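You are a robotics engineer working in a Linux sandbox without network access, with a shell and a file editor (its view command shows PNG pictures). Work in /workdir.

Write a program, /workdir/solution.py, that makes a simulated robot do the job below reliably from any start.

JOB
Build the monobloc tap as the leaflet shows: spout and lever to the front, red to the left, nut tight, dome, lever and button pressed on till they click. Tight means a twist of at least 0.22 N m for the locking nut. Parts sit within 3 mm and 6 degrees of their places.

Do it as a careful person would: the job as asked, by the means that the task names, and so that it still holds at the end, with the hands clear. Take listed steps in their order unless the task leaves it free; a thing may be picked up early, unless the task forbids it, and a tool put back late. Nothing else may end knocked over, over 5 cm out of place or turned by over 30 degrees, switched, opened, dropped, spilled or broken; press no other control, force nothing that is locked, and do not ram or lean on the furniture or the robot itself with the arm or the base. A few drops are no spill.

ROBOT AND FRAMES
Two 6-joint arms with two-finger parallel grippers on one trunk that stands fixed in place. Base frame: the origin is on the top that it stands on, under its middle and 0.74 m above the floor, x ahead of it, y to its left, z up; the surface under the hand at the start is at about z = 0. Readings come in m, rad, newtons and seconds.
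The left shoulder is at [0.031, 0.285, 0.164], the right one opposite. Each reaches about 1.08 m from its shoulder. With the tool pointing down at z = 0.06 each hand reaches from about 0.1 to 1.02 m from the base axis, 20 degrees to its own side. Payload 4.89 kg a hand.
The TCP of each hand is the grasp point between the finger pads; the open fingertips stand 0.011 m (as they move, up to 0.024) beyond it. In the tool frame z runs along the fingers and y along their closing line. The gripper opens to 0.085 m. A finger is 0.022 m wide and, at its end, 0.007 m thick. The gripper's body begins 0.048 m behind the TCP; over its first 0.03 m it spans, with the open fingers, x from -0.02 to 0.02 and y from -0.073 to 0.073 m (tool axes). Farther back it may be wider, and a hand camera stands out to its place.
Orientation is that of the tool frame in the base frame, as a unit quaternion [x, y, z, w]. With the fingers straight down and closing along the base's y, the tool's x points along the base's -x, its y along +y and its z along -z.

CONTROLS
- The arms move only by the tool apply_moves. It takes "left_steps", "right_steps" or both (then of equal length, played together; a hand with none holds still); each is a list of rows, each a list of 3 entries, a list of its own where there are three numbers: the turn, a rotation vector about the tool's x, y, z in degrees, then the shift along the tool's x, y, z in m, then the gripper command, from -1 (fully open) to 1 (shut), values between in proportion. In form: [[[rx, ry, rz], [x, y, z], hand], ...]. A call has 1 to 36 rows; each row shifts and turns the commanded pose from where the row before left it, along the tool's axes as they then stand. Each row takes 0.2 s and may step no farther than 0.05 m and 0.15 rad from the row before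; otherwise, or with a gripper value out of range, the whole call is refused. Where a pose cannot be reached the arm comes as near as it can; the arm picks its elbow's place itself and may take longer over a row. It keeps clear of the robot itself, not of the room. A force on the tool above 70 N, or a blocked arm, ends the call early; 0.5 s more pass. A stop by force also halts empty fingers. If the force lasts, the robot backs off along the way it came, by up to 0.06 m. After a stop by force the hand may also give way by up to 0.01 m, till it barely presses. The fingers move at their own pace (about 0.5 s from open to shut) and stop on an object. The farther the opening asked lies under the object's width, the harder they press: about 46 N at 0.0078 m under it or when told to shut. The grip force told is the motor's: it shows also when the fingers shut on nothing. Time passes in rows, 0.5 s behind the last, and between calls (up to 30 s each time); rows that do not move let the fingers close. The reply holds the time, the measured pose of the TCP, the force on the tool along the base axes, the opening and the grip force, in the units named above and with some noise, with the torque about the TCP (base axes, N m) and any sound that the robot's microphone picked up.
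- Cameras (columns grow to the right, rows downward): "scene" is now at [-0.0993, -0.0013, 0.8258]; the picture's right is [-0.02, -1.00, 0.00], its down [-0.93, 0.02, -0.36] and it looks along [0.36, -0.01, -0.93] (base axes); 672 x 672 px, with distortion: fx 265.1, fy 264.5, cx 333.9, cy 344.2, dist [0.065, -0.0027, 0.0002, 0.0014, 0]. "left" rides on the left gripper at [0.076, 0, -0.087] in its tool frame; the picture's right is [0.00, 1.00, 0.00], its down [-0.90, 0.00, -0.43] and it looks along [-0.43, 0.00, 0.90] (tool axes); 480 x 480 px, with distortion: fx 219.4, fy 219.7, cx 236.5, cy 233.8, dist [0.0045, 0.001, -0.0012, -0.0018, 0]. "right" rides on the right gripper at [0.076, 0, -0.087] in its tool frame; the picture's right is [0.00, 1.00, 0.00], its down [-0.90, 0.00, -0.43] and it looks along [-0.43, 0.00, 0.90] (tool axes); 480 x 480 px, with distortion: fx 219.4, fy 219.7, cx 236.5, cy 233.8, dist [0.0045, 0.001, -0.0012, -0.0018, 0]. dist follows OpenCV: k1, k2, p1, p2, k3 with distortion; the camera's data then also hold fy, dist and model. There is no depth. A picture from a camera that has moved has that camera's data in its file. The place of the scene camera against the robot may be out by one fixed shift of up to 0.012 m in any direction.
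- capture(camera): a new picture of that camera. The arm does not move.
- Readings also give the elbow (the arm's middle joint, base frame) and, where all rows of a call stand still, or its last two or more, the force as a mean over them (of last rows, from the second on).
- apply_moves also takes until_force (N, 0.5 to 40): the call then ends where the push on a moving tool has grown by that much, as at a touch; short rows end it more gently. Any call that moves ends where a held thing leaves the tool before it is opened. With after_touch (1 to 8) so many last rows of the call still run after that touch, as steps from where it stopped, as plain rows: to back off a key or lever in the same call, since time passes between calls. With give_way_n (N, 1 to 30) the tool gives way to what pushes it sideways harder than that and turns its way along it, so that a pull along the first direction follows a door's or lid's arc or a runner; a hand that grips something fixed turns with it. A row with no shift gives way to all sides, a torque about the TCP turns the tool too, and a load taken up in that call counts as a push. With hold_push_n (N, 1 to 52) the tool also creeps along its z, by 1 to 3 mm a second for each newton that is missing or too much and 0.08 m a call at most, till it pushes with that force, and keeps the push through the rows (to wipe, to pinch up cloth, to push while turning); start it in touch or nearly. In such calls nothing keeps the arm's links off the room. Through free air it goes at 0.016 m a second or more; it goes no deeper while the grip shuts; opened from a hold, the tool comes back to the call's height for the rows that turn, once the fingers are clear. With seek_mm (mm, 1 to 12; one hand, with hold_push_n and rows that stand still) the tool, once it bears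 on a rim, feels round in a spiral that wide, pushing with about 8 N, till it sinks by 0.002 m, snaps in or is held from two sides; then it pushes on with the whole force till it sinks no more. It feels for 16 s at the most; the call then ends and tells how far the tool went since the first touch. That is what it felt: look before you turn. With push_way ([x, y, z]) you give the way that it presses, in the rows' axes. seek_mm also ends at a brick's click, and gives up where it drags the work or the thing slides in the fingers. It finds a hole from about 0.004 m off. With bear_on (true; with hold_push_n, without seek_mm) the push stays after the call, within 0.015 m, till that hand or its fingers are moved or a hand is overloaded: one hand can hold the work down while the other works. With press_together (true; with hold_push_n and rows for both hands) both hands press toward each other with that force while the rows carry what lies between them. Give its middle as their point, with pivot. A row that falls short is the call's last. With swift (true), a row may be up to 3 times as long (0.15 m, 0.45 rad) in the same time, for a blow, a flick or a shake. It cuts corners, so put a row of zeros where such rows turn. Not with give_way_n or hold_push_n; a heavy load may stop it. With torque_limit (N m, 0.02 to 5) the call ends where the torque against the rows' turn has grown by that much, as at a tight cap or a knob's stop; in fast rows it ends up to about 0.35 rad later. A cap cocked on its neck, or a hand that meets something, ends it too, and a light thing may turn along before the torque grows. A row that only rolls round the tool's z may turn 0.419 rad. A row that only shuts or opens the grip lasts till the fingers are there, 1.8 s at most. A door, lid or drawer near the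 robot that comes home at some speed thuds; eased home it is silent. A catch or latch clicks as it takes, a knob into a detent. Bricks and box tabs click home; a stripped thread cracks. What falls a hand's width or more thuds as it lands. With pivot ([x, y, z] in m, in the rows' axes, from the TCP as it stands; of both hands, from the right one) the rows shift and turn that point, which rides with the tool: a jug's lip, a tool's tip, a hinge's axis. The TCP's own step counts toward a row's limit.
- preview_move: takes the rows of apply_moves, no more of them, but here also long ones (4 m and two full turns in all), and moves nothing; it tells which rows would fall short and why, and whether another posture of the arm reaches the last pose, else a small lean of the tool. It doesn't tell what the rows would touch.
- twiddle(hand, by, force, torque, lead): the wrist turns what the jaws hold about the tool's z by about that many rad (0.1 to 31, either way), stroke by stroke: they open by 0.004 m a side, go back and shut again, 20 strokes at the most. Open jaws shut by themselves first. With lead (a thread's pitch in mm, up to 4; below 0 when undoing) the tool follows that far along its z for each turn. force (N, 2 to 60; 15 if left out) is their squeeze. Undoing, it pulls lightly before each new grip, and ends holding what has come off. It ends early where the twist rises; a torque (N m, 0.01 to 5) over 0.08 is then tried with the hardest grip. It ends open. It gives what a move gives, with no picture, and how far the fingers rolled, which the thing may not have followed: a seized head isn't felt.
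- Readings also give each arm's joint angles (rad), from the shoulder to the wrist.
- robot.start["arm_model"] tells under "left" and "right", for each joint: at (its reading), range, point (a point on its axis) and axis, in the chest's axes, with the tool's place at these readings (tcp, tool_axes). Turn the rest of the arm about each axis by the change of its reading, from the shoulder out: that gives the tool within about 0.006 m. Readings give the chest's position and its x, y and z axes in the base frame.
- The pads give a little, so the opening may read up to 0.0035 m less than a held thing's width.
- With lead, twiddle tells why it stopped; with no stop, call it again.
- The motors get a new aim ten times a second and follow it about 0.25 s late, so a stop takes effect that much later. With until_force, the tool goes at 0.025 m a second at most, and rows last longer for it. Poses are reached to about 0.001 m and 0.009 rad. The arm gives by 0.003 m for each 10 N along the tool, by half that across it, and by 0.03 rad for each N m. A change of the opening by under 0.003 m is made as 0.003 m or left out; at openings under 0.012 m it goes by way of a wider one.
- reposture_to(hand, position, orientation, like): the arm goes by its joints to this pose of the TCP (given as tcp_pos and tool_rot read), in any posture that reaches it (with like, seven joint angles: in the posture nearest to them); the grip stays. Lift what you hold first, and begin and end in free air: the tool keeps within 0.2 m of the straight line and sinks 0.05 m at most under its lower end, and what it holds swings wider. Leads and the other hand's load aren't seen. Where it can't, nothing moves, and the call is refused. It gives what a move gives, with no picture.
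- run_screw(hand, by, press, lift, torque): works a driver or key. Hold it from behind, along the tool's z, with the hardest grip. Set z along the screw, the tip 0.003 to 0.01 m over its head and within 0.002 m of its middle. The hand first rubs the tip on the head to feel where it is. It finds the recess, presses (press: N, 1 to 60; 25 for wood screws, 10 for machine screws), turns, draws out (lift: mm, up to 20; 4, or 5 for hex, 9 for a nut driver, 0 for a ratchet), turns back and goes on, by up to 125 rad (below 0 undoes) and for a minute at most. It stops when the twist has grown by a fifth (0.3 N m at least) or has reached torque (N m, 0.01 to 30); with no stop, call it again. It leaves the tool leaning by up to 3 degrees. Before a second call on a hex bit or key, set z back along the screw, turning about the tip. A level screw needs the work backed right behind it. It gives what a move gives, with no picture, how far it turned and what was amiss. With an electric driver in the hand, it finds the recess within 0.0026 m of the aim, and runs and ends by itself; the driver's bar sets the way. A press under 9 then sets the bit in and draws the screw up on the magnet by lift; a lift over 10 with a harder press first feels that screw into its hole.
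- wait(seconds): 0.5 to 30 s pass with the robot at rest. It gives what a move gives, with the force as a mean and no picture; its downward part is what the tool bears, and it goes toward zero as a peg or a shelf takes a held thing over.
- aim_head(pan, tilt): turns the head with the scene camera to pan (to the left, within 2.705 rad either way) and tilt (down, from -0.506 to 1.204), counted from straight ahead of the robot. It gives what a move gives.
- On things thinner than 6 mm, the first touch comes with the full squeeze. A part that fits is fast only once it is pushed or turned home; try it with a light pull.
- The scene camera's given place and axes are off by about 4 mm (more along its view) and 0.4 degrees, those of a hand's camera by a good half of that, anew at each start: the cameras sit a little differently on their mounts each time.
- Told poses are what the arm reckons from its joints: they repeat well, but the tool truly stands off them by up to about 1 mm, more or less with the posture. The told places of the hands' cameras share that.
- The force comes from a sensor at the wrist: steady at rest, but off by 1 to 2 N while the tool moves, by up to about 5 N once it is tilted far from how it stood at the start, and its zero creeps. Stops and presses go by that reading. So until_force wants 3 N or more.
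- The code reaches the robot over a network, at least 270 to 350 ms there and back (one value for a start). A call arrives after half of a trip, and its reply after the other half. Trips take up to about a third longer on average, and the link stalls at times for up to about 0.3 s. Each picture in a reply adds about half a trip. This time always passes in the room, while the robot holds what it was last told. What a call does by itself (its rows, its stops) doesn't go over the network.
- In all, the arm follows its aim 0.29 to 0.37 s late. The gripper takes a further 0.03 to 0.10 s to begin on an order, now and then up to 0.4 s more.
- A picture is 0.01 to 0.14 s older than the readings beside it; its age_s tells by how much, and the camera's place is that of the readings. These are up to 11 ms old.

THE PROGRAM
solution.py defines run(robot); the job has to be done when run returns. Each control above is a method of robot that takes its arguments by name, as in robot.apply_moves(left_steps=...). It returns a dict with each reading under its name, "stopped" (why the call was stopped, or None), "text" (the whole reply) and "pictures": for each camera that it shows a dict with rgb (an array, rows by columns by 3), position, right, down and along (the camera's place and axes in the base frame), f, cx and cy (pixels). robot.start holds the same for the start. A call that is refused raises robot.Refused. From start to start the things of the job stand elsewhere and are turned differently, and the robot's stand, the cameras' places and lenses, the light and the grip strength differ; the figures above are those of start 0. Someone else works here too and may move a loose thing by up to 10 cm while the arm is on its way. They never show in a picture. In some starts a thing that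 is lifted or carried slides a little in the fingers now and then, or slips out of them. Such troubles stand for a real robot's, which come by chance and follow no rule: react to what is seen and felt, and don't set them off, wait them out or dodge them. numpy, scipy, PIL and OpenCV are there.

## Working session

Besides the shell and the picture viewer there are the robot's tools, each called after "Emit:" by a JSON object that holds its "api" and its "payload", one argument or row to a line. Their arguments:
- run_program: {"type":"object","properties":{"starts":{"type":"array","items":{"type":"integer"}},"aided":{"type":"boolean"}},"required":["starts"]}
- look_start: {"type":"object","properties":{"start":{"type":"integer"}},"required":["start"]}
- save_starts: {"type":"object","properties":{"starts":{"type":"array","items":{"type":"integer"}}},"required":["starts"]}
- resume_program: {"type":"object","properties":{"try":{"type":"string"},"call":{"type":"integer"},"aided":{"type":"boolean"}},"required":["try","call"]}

Start 0 reads:
time_s: 0.0
left_tcp_pos: [0.5311, 0.1811, 0.3828]
left_tool_rot: [0.0, 1.0, 0.0, 0.0]
left_force: [0.0, 0.0, 0.0]
left_wrist_torque: [0.0, 0.0, 0.0]
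left_gripper_width: 0.0851
left_grasp_force: 0.0
left_joint angles: [0.213, 0.049, 0.0, 1.429, 1.478, 1.571, 0.213]
left_elbow: [0.0791, 0.4089, 0.5891]
right_tcp_pos: [0.4567, -0.1302, 0.3909]
right_tool_rot: [0.0, 1.0, 0.0, 0.001]
right_force: [0.0, 0.0, 0.0]
right_wrist_torque: [0.0, 0.0, 0.0]
right_gripper_width: 0.0851
right_grasp_force: 0.1
right_joint angles: [0.354, -0.04, 0.0, 1.497, 1.459, 1.571, 0.354]
right_elbow: [0.0419, -0.4188, 0.5891]
chest position: [-0.0001, 0.0001, 0.1639]
chest axes: [[1.0, 0.0, 0.0], [0.0, 1.0, 0.0], [0.0, 0.0, 1.0]]
head pan, tilt: [-0.021, 1.201]
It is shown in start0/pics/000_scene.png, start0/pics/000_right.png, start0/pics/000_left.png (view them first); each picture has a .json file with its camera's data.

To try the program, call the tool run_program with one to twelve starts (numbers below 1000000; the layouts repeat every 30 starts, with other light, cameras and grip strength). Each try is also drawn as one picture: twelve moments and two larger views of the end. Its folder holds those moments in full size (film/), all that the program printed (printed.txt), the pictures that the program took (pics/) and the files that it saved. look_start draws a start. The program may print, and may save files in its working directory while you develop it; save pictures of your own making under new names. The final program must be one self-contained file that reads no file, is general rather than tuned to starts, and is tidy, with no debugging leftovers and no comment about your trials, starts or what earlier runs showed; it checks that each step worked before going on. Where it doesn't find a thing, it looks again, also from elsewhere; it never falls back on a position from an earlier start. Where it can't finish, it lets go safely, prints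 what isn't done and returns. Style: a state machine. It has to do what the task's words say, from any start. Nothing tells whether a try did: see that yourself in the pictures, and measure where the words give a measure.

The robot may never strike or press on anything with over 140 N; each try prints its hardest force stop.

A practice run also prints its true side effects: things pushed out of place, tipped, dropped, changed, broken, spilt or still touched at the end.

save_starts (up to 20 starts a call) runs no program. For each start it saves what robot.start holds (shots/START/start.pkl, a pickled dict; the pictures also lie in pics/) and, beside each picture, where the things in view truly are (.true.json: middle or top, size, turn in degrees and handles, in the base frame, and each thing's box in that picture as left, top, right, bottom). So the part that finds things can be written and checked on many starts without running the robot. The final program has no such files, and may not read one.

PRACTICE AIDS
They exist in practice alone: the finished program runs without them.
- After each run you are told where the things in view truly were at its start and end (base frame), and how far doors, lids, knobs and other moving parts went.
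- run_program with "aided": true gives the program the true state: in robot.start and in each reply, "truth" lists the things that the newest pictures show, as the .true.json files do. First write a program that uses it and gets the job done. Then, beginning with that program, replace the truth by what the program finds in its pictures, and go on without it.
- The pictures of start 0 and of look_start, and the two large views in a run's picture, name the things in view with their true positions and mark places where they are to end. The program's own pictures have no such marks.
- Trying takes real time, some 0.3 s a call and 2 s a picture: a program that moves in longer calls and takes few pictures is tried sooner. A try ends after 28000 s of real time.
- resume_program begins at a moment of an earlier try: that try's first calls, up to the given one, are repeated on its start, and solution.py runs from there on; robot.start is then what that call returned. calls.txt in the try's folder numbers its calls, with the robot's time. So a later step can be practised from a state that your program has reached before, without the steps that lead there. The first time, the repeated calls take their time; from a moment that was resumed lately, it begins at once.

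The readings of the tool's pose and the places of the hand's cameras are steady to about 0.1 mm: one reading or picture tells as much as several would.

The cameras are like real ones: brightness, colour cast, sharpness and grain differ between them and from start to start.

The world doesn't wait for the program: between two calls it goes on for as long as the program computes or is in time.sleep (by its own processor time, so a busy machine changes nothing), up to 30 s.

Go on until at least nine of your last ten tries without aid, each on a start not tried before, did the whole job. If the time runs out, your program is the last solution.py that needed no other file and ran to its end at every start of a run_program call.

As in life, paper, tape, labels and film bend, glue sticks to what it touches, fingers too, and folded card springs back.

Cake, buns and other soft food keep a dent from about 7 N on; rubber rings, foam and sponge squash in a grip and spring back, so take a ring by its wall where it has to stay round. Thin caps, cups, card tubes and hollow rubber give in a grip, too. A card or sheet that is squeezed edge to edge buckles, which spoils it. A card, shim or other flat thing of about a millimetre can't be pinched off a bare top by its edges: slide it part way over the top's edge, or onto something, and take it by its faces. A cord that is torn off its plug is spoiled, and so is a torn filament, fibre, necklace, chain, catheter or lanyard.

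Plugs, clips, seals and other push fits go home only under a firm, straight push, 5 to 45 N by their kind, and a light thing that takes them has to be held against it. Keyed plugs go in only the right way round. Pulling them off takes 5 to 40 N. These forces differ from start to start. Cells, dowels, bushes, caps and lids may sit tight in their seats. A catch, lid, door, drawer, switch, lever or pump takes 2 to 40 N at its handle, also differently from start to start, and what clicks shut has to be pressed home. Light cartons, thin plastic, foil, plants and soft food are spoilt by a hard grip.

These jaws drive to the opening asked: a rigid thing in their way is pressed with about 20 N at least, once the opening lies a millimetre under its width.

```bash
cd /workdir; ls -laR . | head -50; cat start0/pics/*.json; nproc; python3 -c "import cv2, numpy, scipy; print(cv2.__version__, numpy.__version__, scipy.__version__)"
```

```text
.:
total 16
drwxr-xr-x  4 agent agent 4096 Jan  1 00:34 .
drwxr-xr-x 22 root  root  4096 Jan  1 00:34 ..
drwxr-xr-x  2 agent agent 4096 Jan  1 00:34 pics
drwxr-xr-x  3 agent agent 4096 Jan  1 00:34 start0

./pics:
total 8
drwxr-xr-x 2 agent agent 4096 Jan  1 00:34 .
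drwxr-xr-x 4 agent agent 4096 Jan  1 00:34 ..

./start0:
total 12
drwxr-xr-x 3 agent agent 4096 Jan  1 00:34 .
drwxr-xr-x 4 agent agent 4096 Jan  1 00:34 ..
drwxr-xr-x 2 agent agent 4096 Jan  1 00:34 pics

./start0/pics:
total 1132
drwxr-xr-x 2 agent agent   4096 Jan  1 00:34 .
drwxr-xr-x 3 agent agent   4096 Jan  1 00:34 ..
-rw-r--r-- 1 agent agent    272 Jan  1  1970 000_left.json
-rw-r--r-- 1 agent agent 268671 Jan  1  1970 000_left.png
-rw-r--r-- 1 agent agent    272 Jan  1  1970 000_right.json
-rw-r--r-- 1 agent agent 307103 Jan  1  1970 000_right.png
-rw-r--r-- 1 agent agent    277 Jan  1  1970 000_scene.json
-rw-r--r-- 1 agent agent 558098 Jan  1  1970 000_scene.png
{"position": [0.455, 0.1809, 0.4707], "right": [-0.0013, 1.0, 0.0006], "down": [0.9034, 0.0009, 0.4287], "along": [0.4287, 0.0012, -0.9034], "f": 219.4, "cx": 236.5, "cy": 233.8, "fy": 219.7, "dist": [0.0045, 0.001, -0.0012, -0.0018, 0], "model": "radial", "age_s": 0.028}{"position": [0.3817, -0.13, 0.4788], "right": [-0.0017, 1.0, 0.0007], "down": [0.9029, 0.0012, 0.4299], "along": [0.4299, 0.0013, -0.9029], "f": 219.4, "cx": 236.5, "cy": 233.8, "fy": 219.7, "dist": [0.0045, 0.001, -0.0012, -0.0018, 0], "model": "radial", "age_s": 0.034}{"position": [-0.0993, -0.0013, 0.8258], "right": [-0.0218, -0.9998, 0.0], "down": [-0.9318, 0.0203, -0.3624], "along": [0.3623, -0.0079, -0.932], "f": 265.1, "cx": 333.9, "cy": 344.2, "fy": 264.5, "dist": [0.065, -0.0027, 0.0002, 0.0014, 0], "model": "radial", "age_s": 0.043}2
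4.12.0 2.3.5 1.16.1
```

View /workdir/start0/pics/000_scene.png

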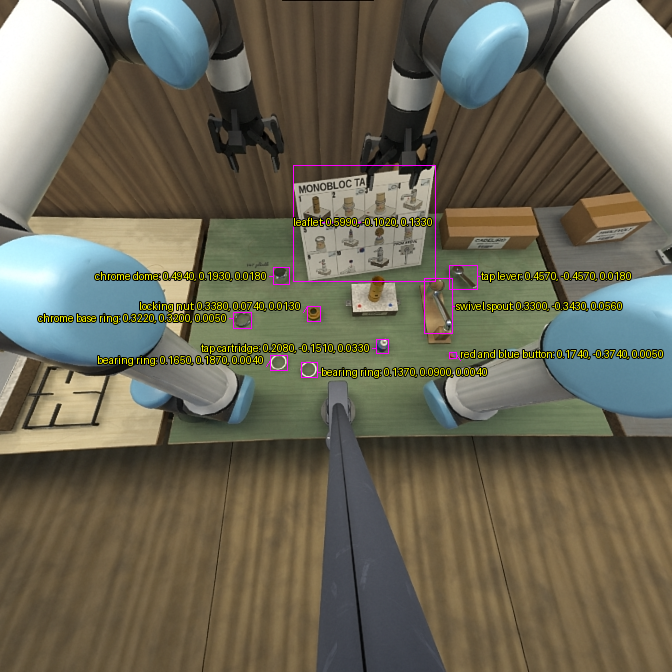

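View /workdir/start0/pics/000_right.png

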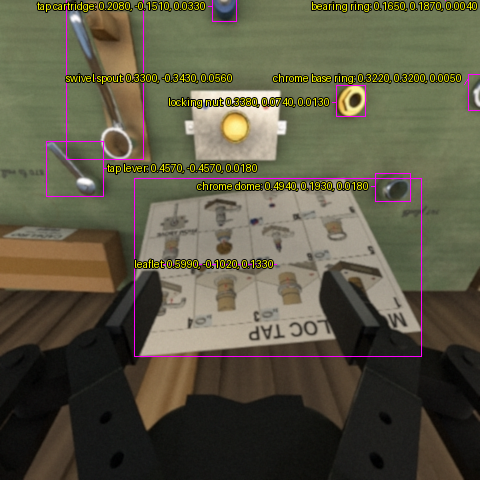

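View /workdir/start0/pics/000_left.png

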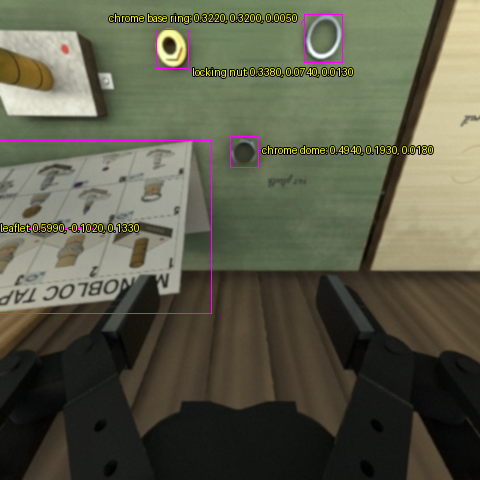

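Emit:
{"api": "save_starts", "payload": {
  "starts": [0,1,2,3,4,5,6,7,8,9,10,11,12,13,14,15,16,17,18,19]
}}

```text
shots/0: start.pkl, pics/000_scene.true.json, pics/000_right.true.json, pics/000_left.true.json
shots/1: start.pkl, pics/000_scene.true.json, pics/000_right.true.json, pics/000_left.true.json
shots/2: start.pkl, pics/000_scene.true.json, pics/000_right.true.json, pics/000_left.true.json
shots/3: start.pkl, pics/000_scene.true.json, pics/000_right.true.json, pics/000_left.true.json
shots/4: start.pkl, pics/000_scene.true.json, pics/000_right.true.json, pics/000_left.true.json
shots/5: start.pkl, pics/000_scene.true.json, pics/000_right.true.json, pics/000_left.true.json
shots/6: start.pkl, pics/000_scene.true.json, pics/000_right.true.json, pics/000_left.true.json
shots/7: start.pkl, pics/000_scene.true.json, pics/000_right.true.json, pics/000_left.true.json
shots/8: start.pkl, pics/000_scene.true.json, pics/000_right.true.json, pics/000_left.true.json
shots/9: start.pkl, pics/000_scene.true.json, pics/000_right.true.json, pics/000_left.true.json
shots/10: start.pkl, pics/000_scene.true.json, pics/000_right.true.json, pics/000_left.true.json
shots/11: start.pkl, pics/000_scene.true.json, pics/000_right.true.json, pics/000_left.true.json
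shots/12: start.pkl, pics/000_scene.true.json, pics/000_right.true.json, pics/000_left.true.json
shots/13: start.pkl, pics/000_scene.true.json, pics/000_right.true.json, pics/000_left.true.json
shots/14: start.pkl, pics/000_scene.true.json, pics/000_right.true.json, pics/000_left.true.json
shots/15: start.pkl, pics/000_scene.true.json, pics/000_right.true.json, pics/000_left.true.json
shots/16: start.pkl, pics/000_scene.true.json, pics/000_right.true.json, pics/000_left.true.json
shots/17: start.pkl, pics/000_scene.true.json, pics/000_right.true.json, pics/000_left.true.json
shots/18: start.pkl, pics/000_scene.true.json, pics/000_right.true.json, pics/000_left.true.json
shots/19: start.pkl, pics/000_scene.true.json, pics/000_right.true.json, pics/000_left.true.json
```

Emit:
{"api": "look_start", "payload": {
  "start": 1
}}

```text
time_s: 0.0
left_tcp_pos: [0.4621, 0.318, 0.3697]
left_tool_rot: [0.0, 1.0, 0.0, 0.0]
left_force: [0.0, 0.0, 0.0]
left_wrist_torque: [0.0, 0.0, 0.0]
left_gripper_width: 0.0853
left_grasp_force: 0.0
left_joint angles: [-0.08, -0.234, 0.0, 1.717, 1.485, 1.571, -0.082]
left_elbow: [-0.0371, 0.4049, 0.578]
right_tcp_pos: [0.5446, -0.1358, 0.3184]
right_tool_rot: [0.0, 1.0, 0.0, 0.0]
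right_force: [0.0, 0.0, 0.0]
right_wrist_torque: [0.0, 0.0, 0.0]
right_gripper_width: 0.0853
right_grasp_force: 0.1
right_joint angles: [0.29, 0.127, 0.0, 1.506, 1.635, 1.571, 0.29]
right_elbow: [0.11, -0.3982, 0.5861]
chest position: [0.0, 0.0001, 0.1639]
chest axes: [[1.0, 0.0, 0.0], [0.0, 1.0, 0.0], [0.0, 0.0, 1.0]]
head pan, tilt: [-0.059, 1.107]
pictures: runs/002_start1/pics/000_scene.png, runs/002_start1/pics/000_right.png, runs/002_start1/pics/000_left.png
```

Emit:
{"api": "save_starts", "payload": {
  "starts": [20,21,22,23,24,25,26,27,28,29,30,31,32,33,34,35,36,37,38,39]
}}

```text
shots/20: start.pkl, pics/000_scene.true.json, pics/000_right.true.json, pics/000_left.true.json
shots/21: start.pkl, pics/000_scene.true.json, pics/000_right.true.json, pics/000_left.true.json
shots/22: start.pkl, pics/000_scene.true.json, pics/000_right.true.json, pics/000_left.true.json
shots/23: start.pkl, pics/000_scene.true.json, pics/000_right.true.json, pics/000_left.true.json
shots/24: start.pkl, pics/000_scene.true.json, pics/000_right.true.json, pics/000_left.true.json
shots/25: start.pkl, pics/000_scene.true.json, pics/000_right.true.json, pics/000_left.true.json
shots/26: start.pkl, pics/000_scene.true.json, pics/000_right.true.json, pics/000_left.true.json
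shots/27: start.pkl, pics/000_scene.true.json, pics/000_right.true.json, pics/000_left.true.json
shots/28: start.pkl, pics/000_scene.true.json, pics/000_right.true.json, pics/000_left.true.json
shots/29: start.pkl, pics/000_scene.true.json, pics/000_right.true.json, pics/000_left.true.json
shots/30: start.pkl, pics/000_scene.true.json, pics/000_right.true.json, pics/000_left.true.json
shots/31: start.pkl, pics/000_scene.true.json, pics/000_right.true.json, pics/000_left.true.json
shots/32: start.pkl, pics/000_scene.true.json, pics/000_right.true.json, pics/000_left.true.json
shots/33: start.pkl, pics/000_scene.true.json, pics/000_right.true.json, pics/000_left.true.json
shots/34: start.pkl, pics/000_scene.true.json, pics/000_right.true.json, pics/000_left.true.json
shots/35: start.pkl, pics/000_scene.true.json, pics/000_right.true.json, pics/000_left.true.json
shots/36: start.pkl, pics/000_scene.true.json, pics/000_right.true.json, pics/000_left.true.json
shots/37: start.pkl, pics/000_scene.true.json, pics/000_right.true.json, pics/000_left.true.json
shots/38: start.pkl, pics/000_scene.true.json, pics/000_right.true.json, pics/000_left.true.json
shots/39: start.pkl, pics/000_scene.true.json, pics/000_right.true.json, pics/000_left.true.json
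```

```bash
cd /workdir; cat shots/0/pics/000_scene.true.json; echo; ls shots/0/pics; python3 -c "
import pickle
d=pickle.load(open('shots/0/start.pkl','rb'))
for k,v in d.items():
    if k!='pictures': print(k,':',v)
print({k:{kk:(vv if kk!='rgb' else vv.shape) for kk,vv in v.items()} for k,v in d['pictures'].items()})
"; pip list 2>/dev/null
```

```text
{"time_s": 0.0, "things": [{"name": "chrome base ring", "centre": [0.322, 0.32, 0.005], "size": [0.057, 0.057, 0.01], "yaw": 58.0, "tilt": 0, "foot_top_z": [0.0, 0.01], "box": [233, 312, 251, 328]}, {"name": "bearing ring", "centre": [0.137, 0.09, 0.004], "size": [0.051, 0.051, 0.008], "yaw": 45.0, "tilt": 0, "foot_top_z": [0.0, 0.008], "box": [301, 362, 317, 377]}, {"name": "bearing ring", "centre": [0.165, 0.187, 0.004], "size": [0.051, 0.051, 0.008], "yaw": -154.0, "tilt": 0, "foot_top_z": [0.0, 0.008], "box": [270, 355, 287, 370]}, {"name": "swivel spout", "centre": [0.33, -0.343, 0.056], "size": [0.051, 0.204, 0.093], "yaw": -90.0, "tilt": 0, "foot_top_z": [0.009, 0.102], "box": [424, 278, 452, 333]}, {"name": "tap cartridge", "centre": [0.208, -0.151, 0.033], "size": [0.035, 0.035, 0.066], "yaw": 4.0, "tilt": 0, "foot_top_z": [0.0, 0.066], "box": [376, 339, 388, 353]}, {"name": "locking nut", "centre": [0.338, 0.074, 0.013], "size": [0.047, 0.047, 0.026], "yaw": -61.0, "tilt": 0, "foot_top_z": [0.0, 0.026], "box": [307, 306, 320, 321]}, {"name": "chrome dome", "centre": [0.494, 0.193, 0.018], "size": [0.053, 0.053, 0.035], "yaw": -175.0, "tilt": 0, "foot_top_z": [0.0, 0.035], "box": [273, 267, 289, 284]}, {"name": "tap lever", "centre": [0.457, -0.457, 0.018], "size": [0.04, 0.113, 0.036], "yaw": -66.0, "tilt": 0, "foot_top_z": [0.0, 0.036], "box": [449, 265, 477, 289]}, {"name": "red and blue button", "centre":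 [0.174, -0.374, 0.005], "size": [0.018, 0.018, 0.009], "yaw": -59.0, "tilt": 0, "foot_top_z": [0.0, 0.009], "box": [449, 352, 456, 358]}, {"name": "leaflet", "centre": [0.599, -0.102, 0.133], "size": [0.42, 0.193, 0.265], "yaw": -82.0, "tilt": 0, "foot_top_z": [0.0, 0.265], "box": [293, 165, 435, 281]}]}
000_left.json
000_left.png
000_left.true.json
000_right.json
000_right.png
000_right.true.json
000_scene.json
000_scene.png
000_scene.true.json
stopped : None
text : time_s: 0.0
left_tcp_pos: [0.5311, 0.1811, 0.3828]
left_tool_rot: [0.0, 1.0, 0.0, 0.0]
left_force: [0.0, 0.0, 0.0]
left_wrist_torque: [0.0, 0.0, 0.0]
left_gripper_width: 0.0851
left_grasp_force: 0.0
left_joint angles: [0.213, 0.049, 0.0, 1.429, 1.478, 1.571, 0.213]
left_elbow: [0.0791, 0.4089, 0.5891]
right_tcp_pos: [0.4567, -0.1302, 0.3909]
right_tool_rot: [0.0, 1.0, 0.0, 0.001]
right_force: [0.0, 0.0, 0.0]
right_wrist_torque: [0.0, 0.0, 0.0]
right_gripper_width: 0.0851
right_grasp_force: 0.1
right_joint angles: [0.354, -0.04, 0.0, 1.497, 1.459, 1.571, 0.354]
right_elbow: [0.0419, -0.4188, 0.5891]
chest position: [-0.0001, 0.0001, 0.1639]
chest axes: [[1.0, 0.0, 0.0], [0.0, 1.0, 0.0], [0.0, 0.0, 1.0]]
head pan, tilt: [-0.021, 1.201]
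time_s : 0.0
left_tcp_pos : [0.5311, 0.1811, 0.3828]
left_tool_rot : [0.0, 1.0, 0.0, 0.0]
left_force : [0.0, 0.0, 0.0]
left_wrist_torque : [0.0, 0.0, 0.0]
left_gripper_width : 0.0851
left_grasp_force : 0.0
left_joint angles : [0.213, 0.049, 0.0, 1.429, 1.478, 1.571, 0.213]
left_elbow : [0.0791, 0.4089, 0.5891]
right_tcp_pos : [0.4567, -0.1302, 0.3909]
right_tool_rot : [0.0, 1.0, 0.0, 0.001]
right_force : [0.0, 0.0, 0.0]
right_wrist_torque : [0.0, 0.0, 0.0]
right_gripper_width : 0.0851
right_grasp_force : 0.1
right_joint angles : [0.354, -0.04, 0.0, 1.497, 1.459, 1.571, 0.354]
right_elbow : [0.0419, -0.4188, 0.5891]
chest position : [-0.0001, 0.0001, 0.1639]
chest axes : [[1.0, 0.0, 0.0], [0.0, 1.0, 0.0], [0.0, 0.0, 1.0]]
head pan, tilt : [-0.021, 1.201]
arm_model : {'left': {'at': [0.2131, 0.04869, 0.0, 1.42925, 1.4776, 1.5708, 0.21293], 'range': [[-2.96706, 2.96706], [-1.65806, 1.95477], [0.0, 0.0], [0.03491, 2.86234], [-1.15192, 4.76475], [-2.96706, 2.96706], [-3.05433, 3.05433]], 'point': [[0.06, 0.42, 0.0], [0.0308, 0.2851, 0.0], [0.0308, 0.2851, 0.0], [0.0788, 0.4088, 0.4245], [0.4602, 0.3262, 0.4609], [0.4334, 0.2021, 0.4609], [0.5311, 0.1809, 0.3609]], 'axis': [[0.0, 0.0, -1.0], [0.2116, 0.9774, 0.0], [0.0, 0.0, 0.0], [0.2116, 0.9774, 0.0], [-0.2116, -0.9774, 0.0], [0.9774, -0.2116, -0.0003], [0.0003, 0.0, 1.0]], 'slides': [False, False, False, False, False, False, False], 'tcp': [0.531, 0.1809, 0.2188], 'tool_axes': [[-1.0, 0.0003, 0.0003], [0.0003, 1.0, 0.0], [-0.0003, 0.0, -1.0]]}, 'right': {'at': [0.355, -0.03997, 0.0, 1.49784, 1.45892, 1.5708, 0.355], 'range': [[-2.96706, 2.96706], [-1.65806, 1.95477], [0.0, 0.0], [0.03491, 2.86234], [-1.15192, 4.76475], [-2.96706, 2.96706], [-3.05433, 3.05433]], 'point': [[0.06, -0.42, 0.0], [0.012, -0.2906, 0.0], [0.012, -0.2906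, 0.0], [0.0416, -0.4193, 0.4247], [0.4069, -0.284, 0.4689], [0.3627, -0.1649, 0.4689], [0.4566, -0.1301, 0.369]], 'axis': [[0.0, 0.0, 1.0], [-0.3476, 0.9377, 0.0], [0.0, 0.0, 0.0], [-0.3476, 0.9377, 0.0], [0.3476, -0.9377, 0.0], [-0.9377, -0.3476, -0.001], [0.001, 0.0003, -1.0]], 'slides': [False, False, False, False, False, False, False], 'tcp': [0.4567, -0.1301, 0.2269], 'tool_axes': [[-1.0, 0.0, -0.001], [0.0, 1.0, 0.0003], [0.001, 0.0003, -1.0]]}}
{'scene': {'position': array([-0.0993, -0.0013,  0.8258]), 'right': array([-0.0218, -0.9998,  0.    ]), 'down': array([-0.9318,  0.0203, -0.3624]), 'along': array([ 0.3623, -0.0079, -0.932 ]), 'f': 265.1, 'cx': 333.9, 'cy': 344.2, 'fy': 264.5, 'dist': array([ 0.065 , -0.0027,  0.0002,  0.0014,  0.    ]), 'model': 'radial', 'age_s': 0.043, 'rgb': (672, 672, 3)}, 'right': {'position': array([ 0.3817, -0.13  ,  0.4788]), 'right': array([-1.7e-03,  1.0e+00,  7.0e-04]), 'down': array([0.9029, 0.0012, 0.4299]), 'along': array([ 0.4299,  0.0013, -0.9029]), 'f': 219.4, 'cx': 236.5, 'cy': 233.8, 'fy': 219.7, 'dist': array([ 0.0045,  0.001 , -0.0012, -0.0018,  0.    ]), 'model': 'radial', 'age_s': 0.034, 'rgb': (480, 480, 3)}, 'left': {'position': array([0.455 , 0.1809, 0.4707]), 'right': array([-1.3e-03,  1.0e+00,  6.0e-04]), 'down': array([9.034e-01, 9.000e-04, 4.287e-01]), 'along': array([ 0.4287,  0.0012, -0.9034]), 'f': 219.4, 'cx': 236.5, 'cy': 233.8, 'fy': 219.7, 'dist': array([ 0.0045,  0.001 , -0.0012, -0.0018,  0.    ]), 'model': 'radial', 'age_s': 0.028, 'rgb': (480, 480, 3)}}
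```

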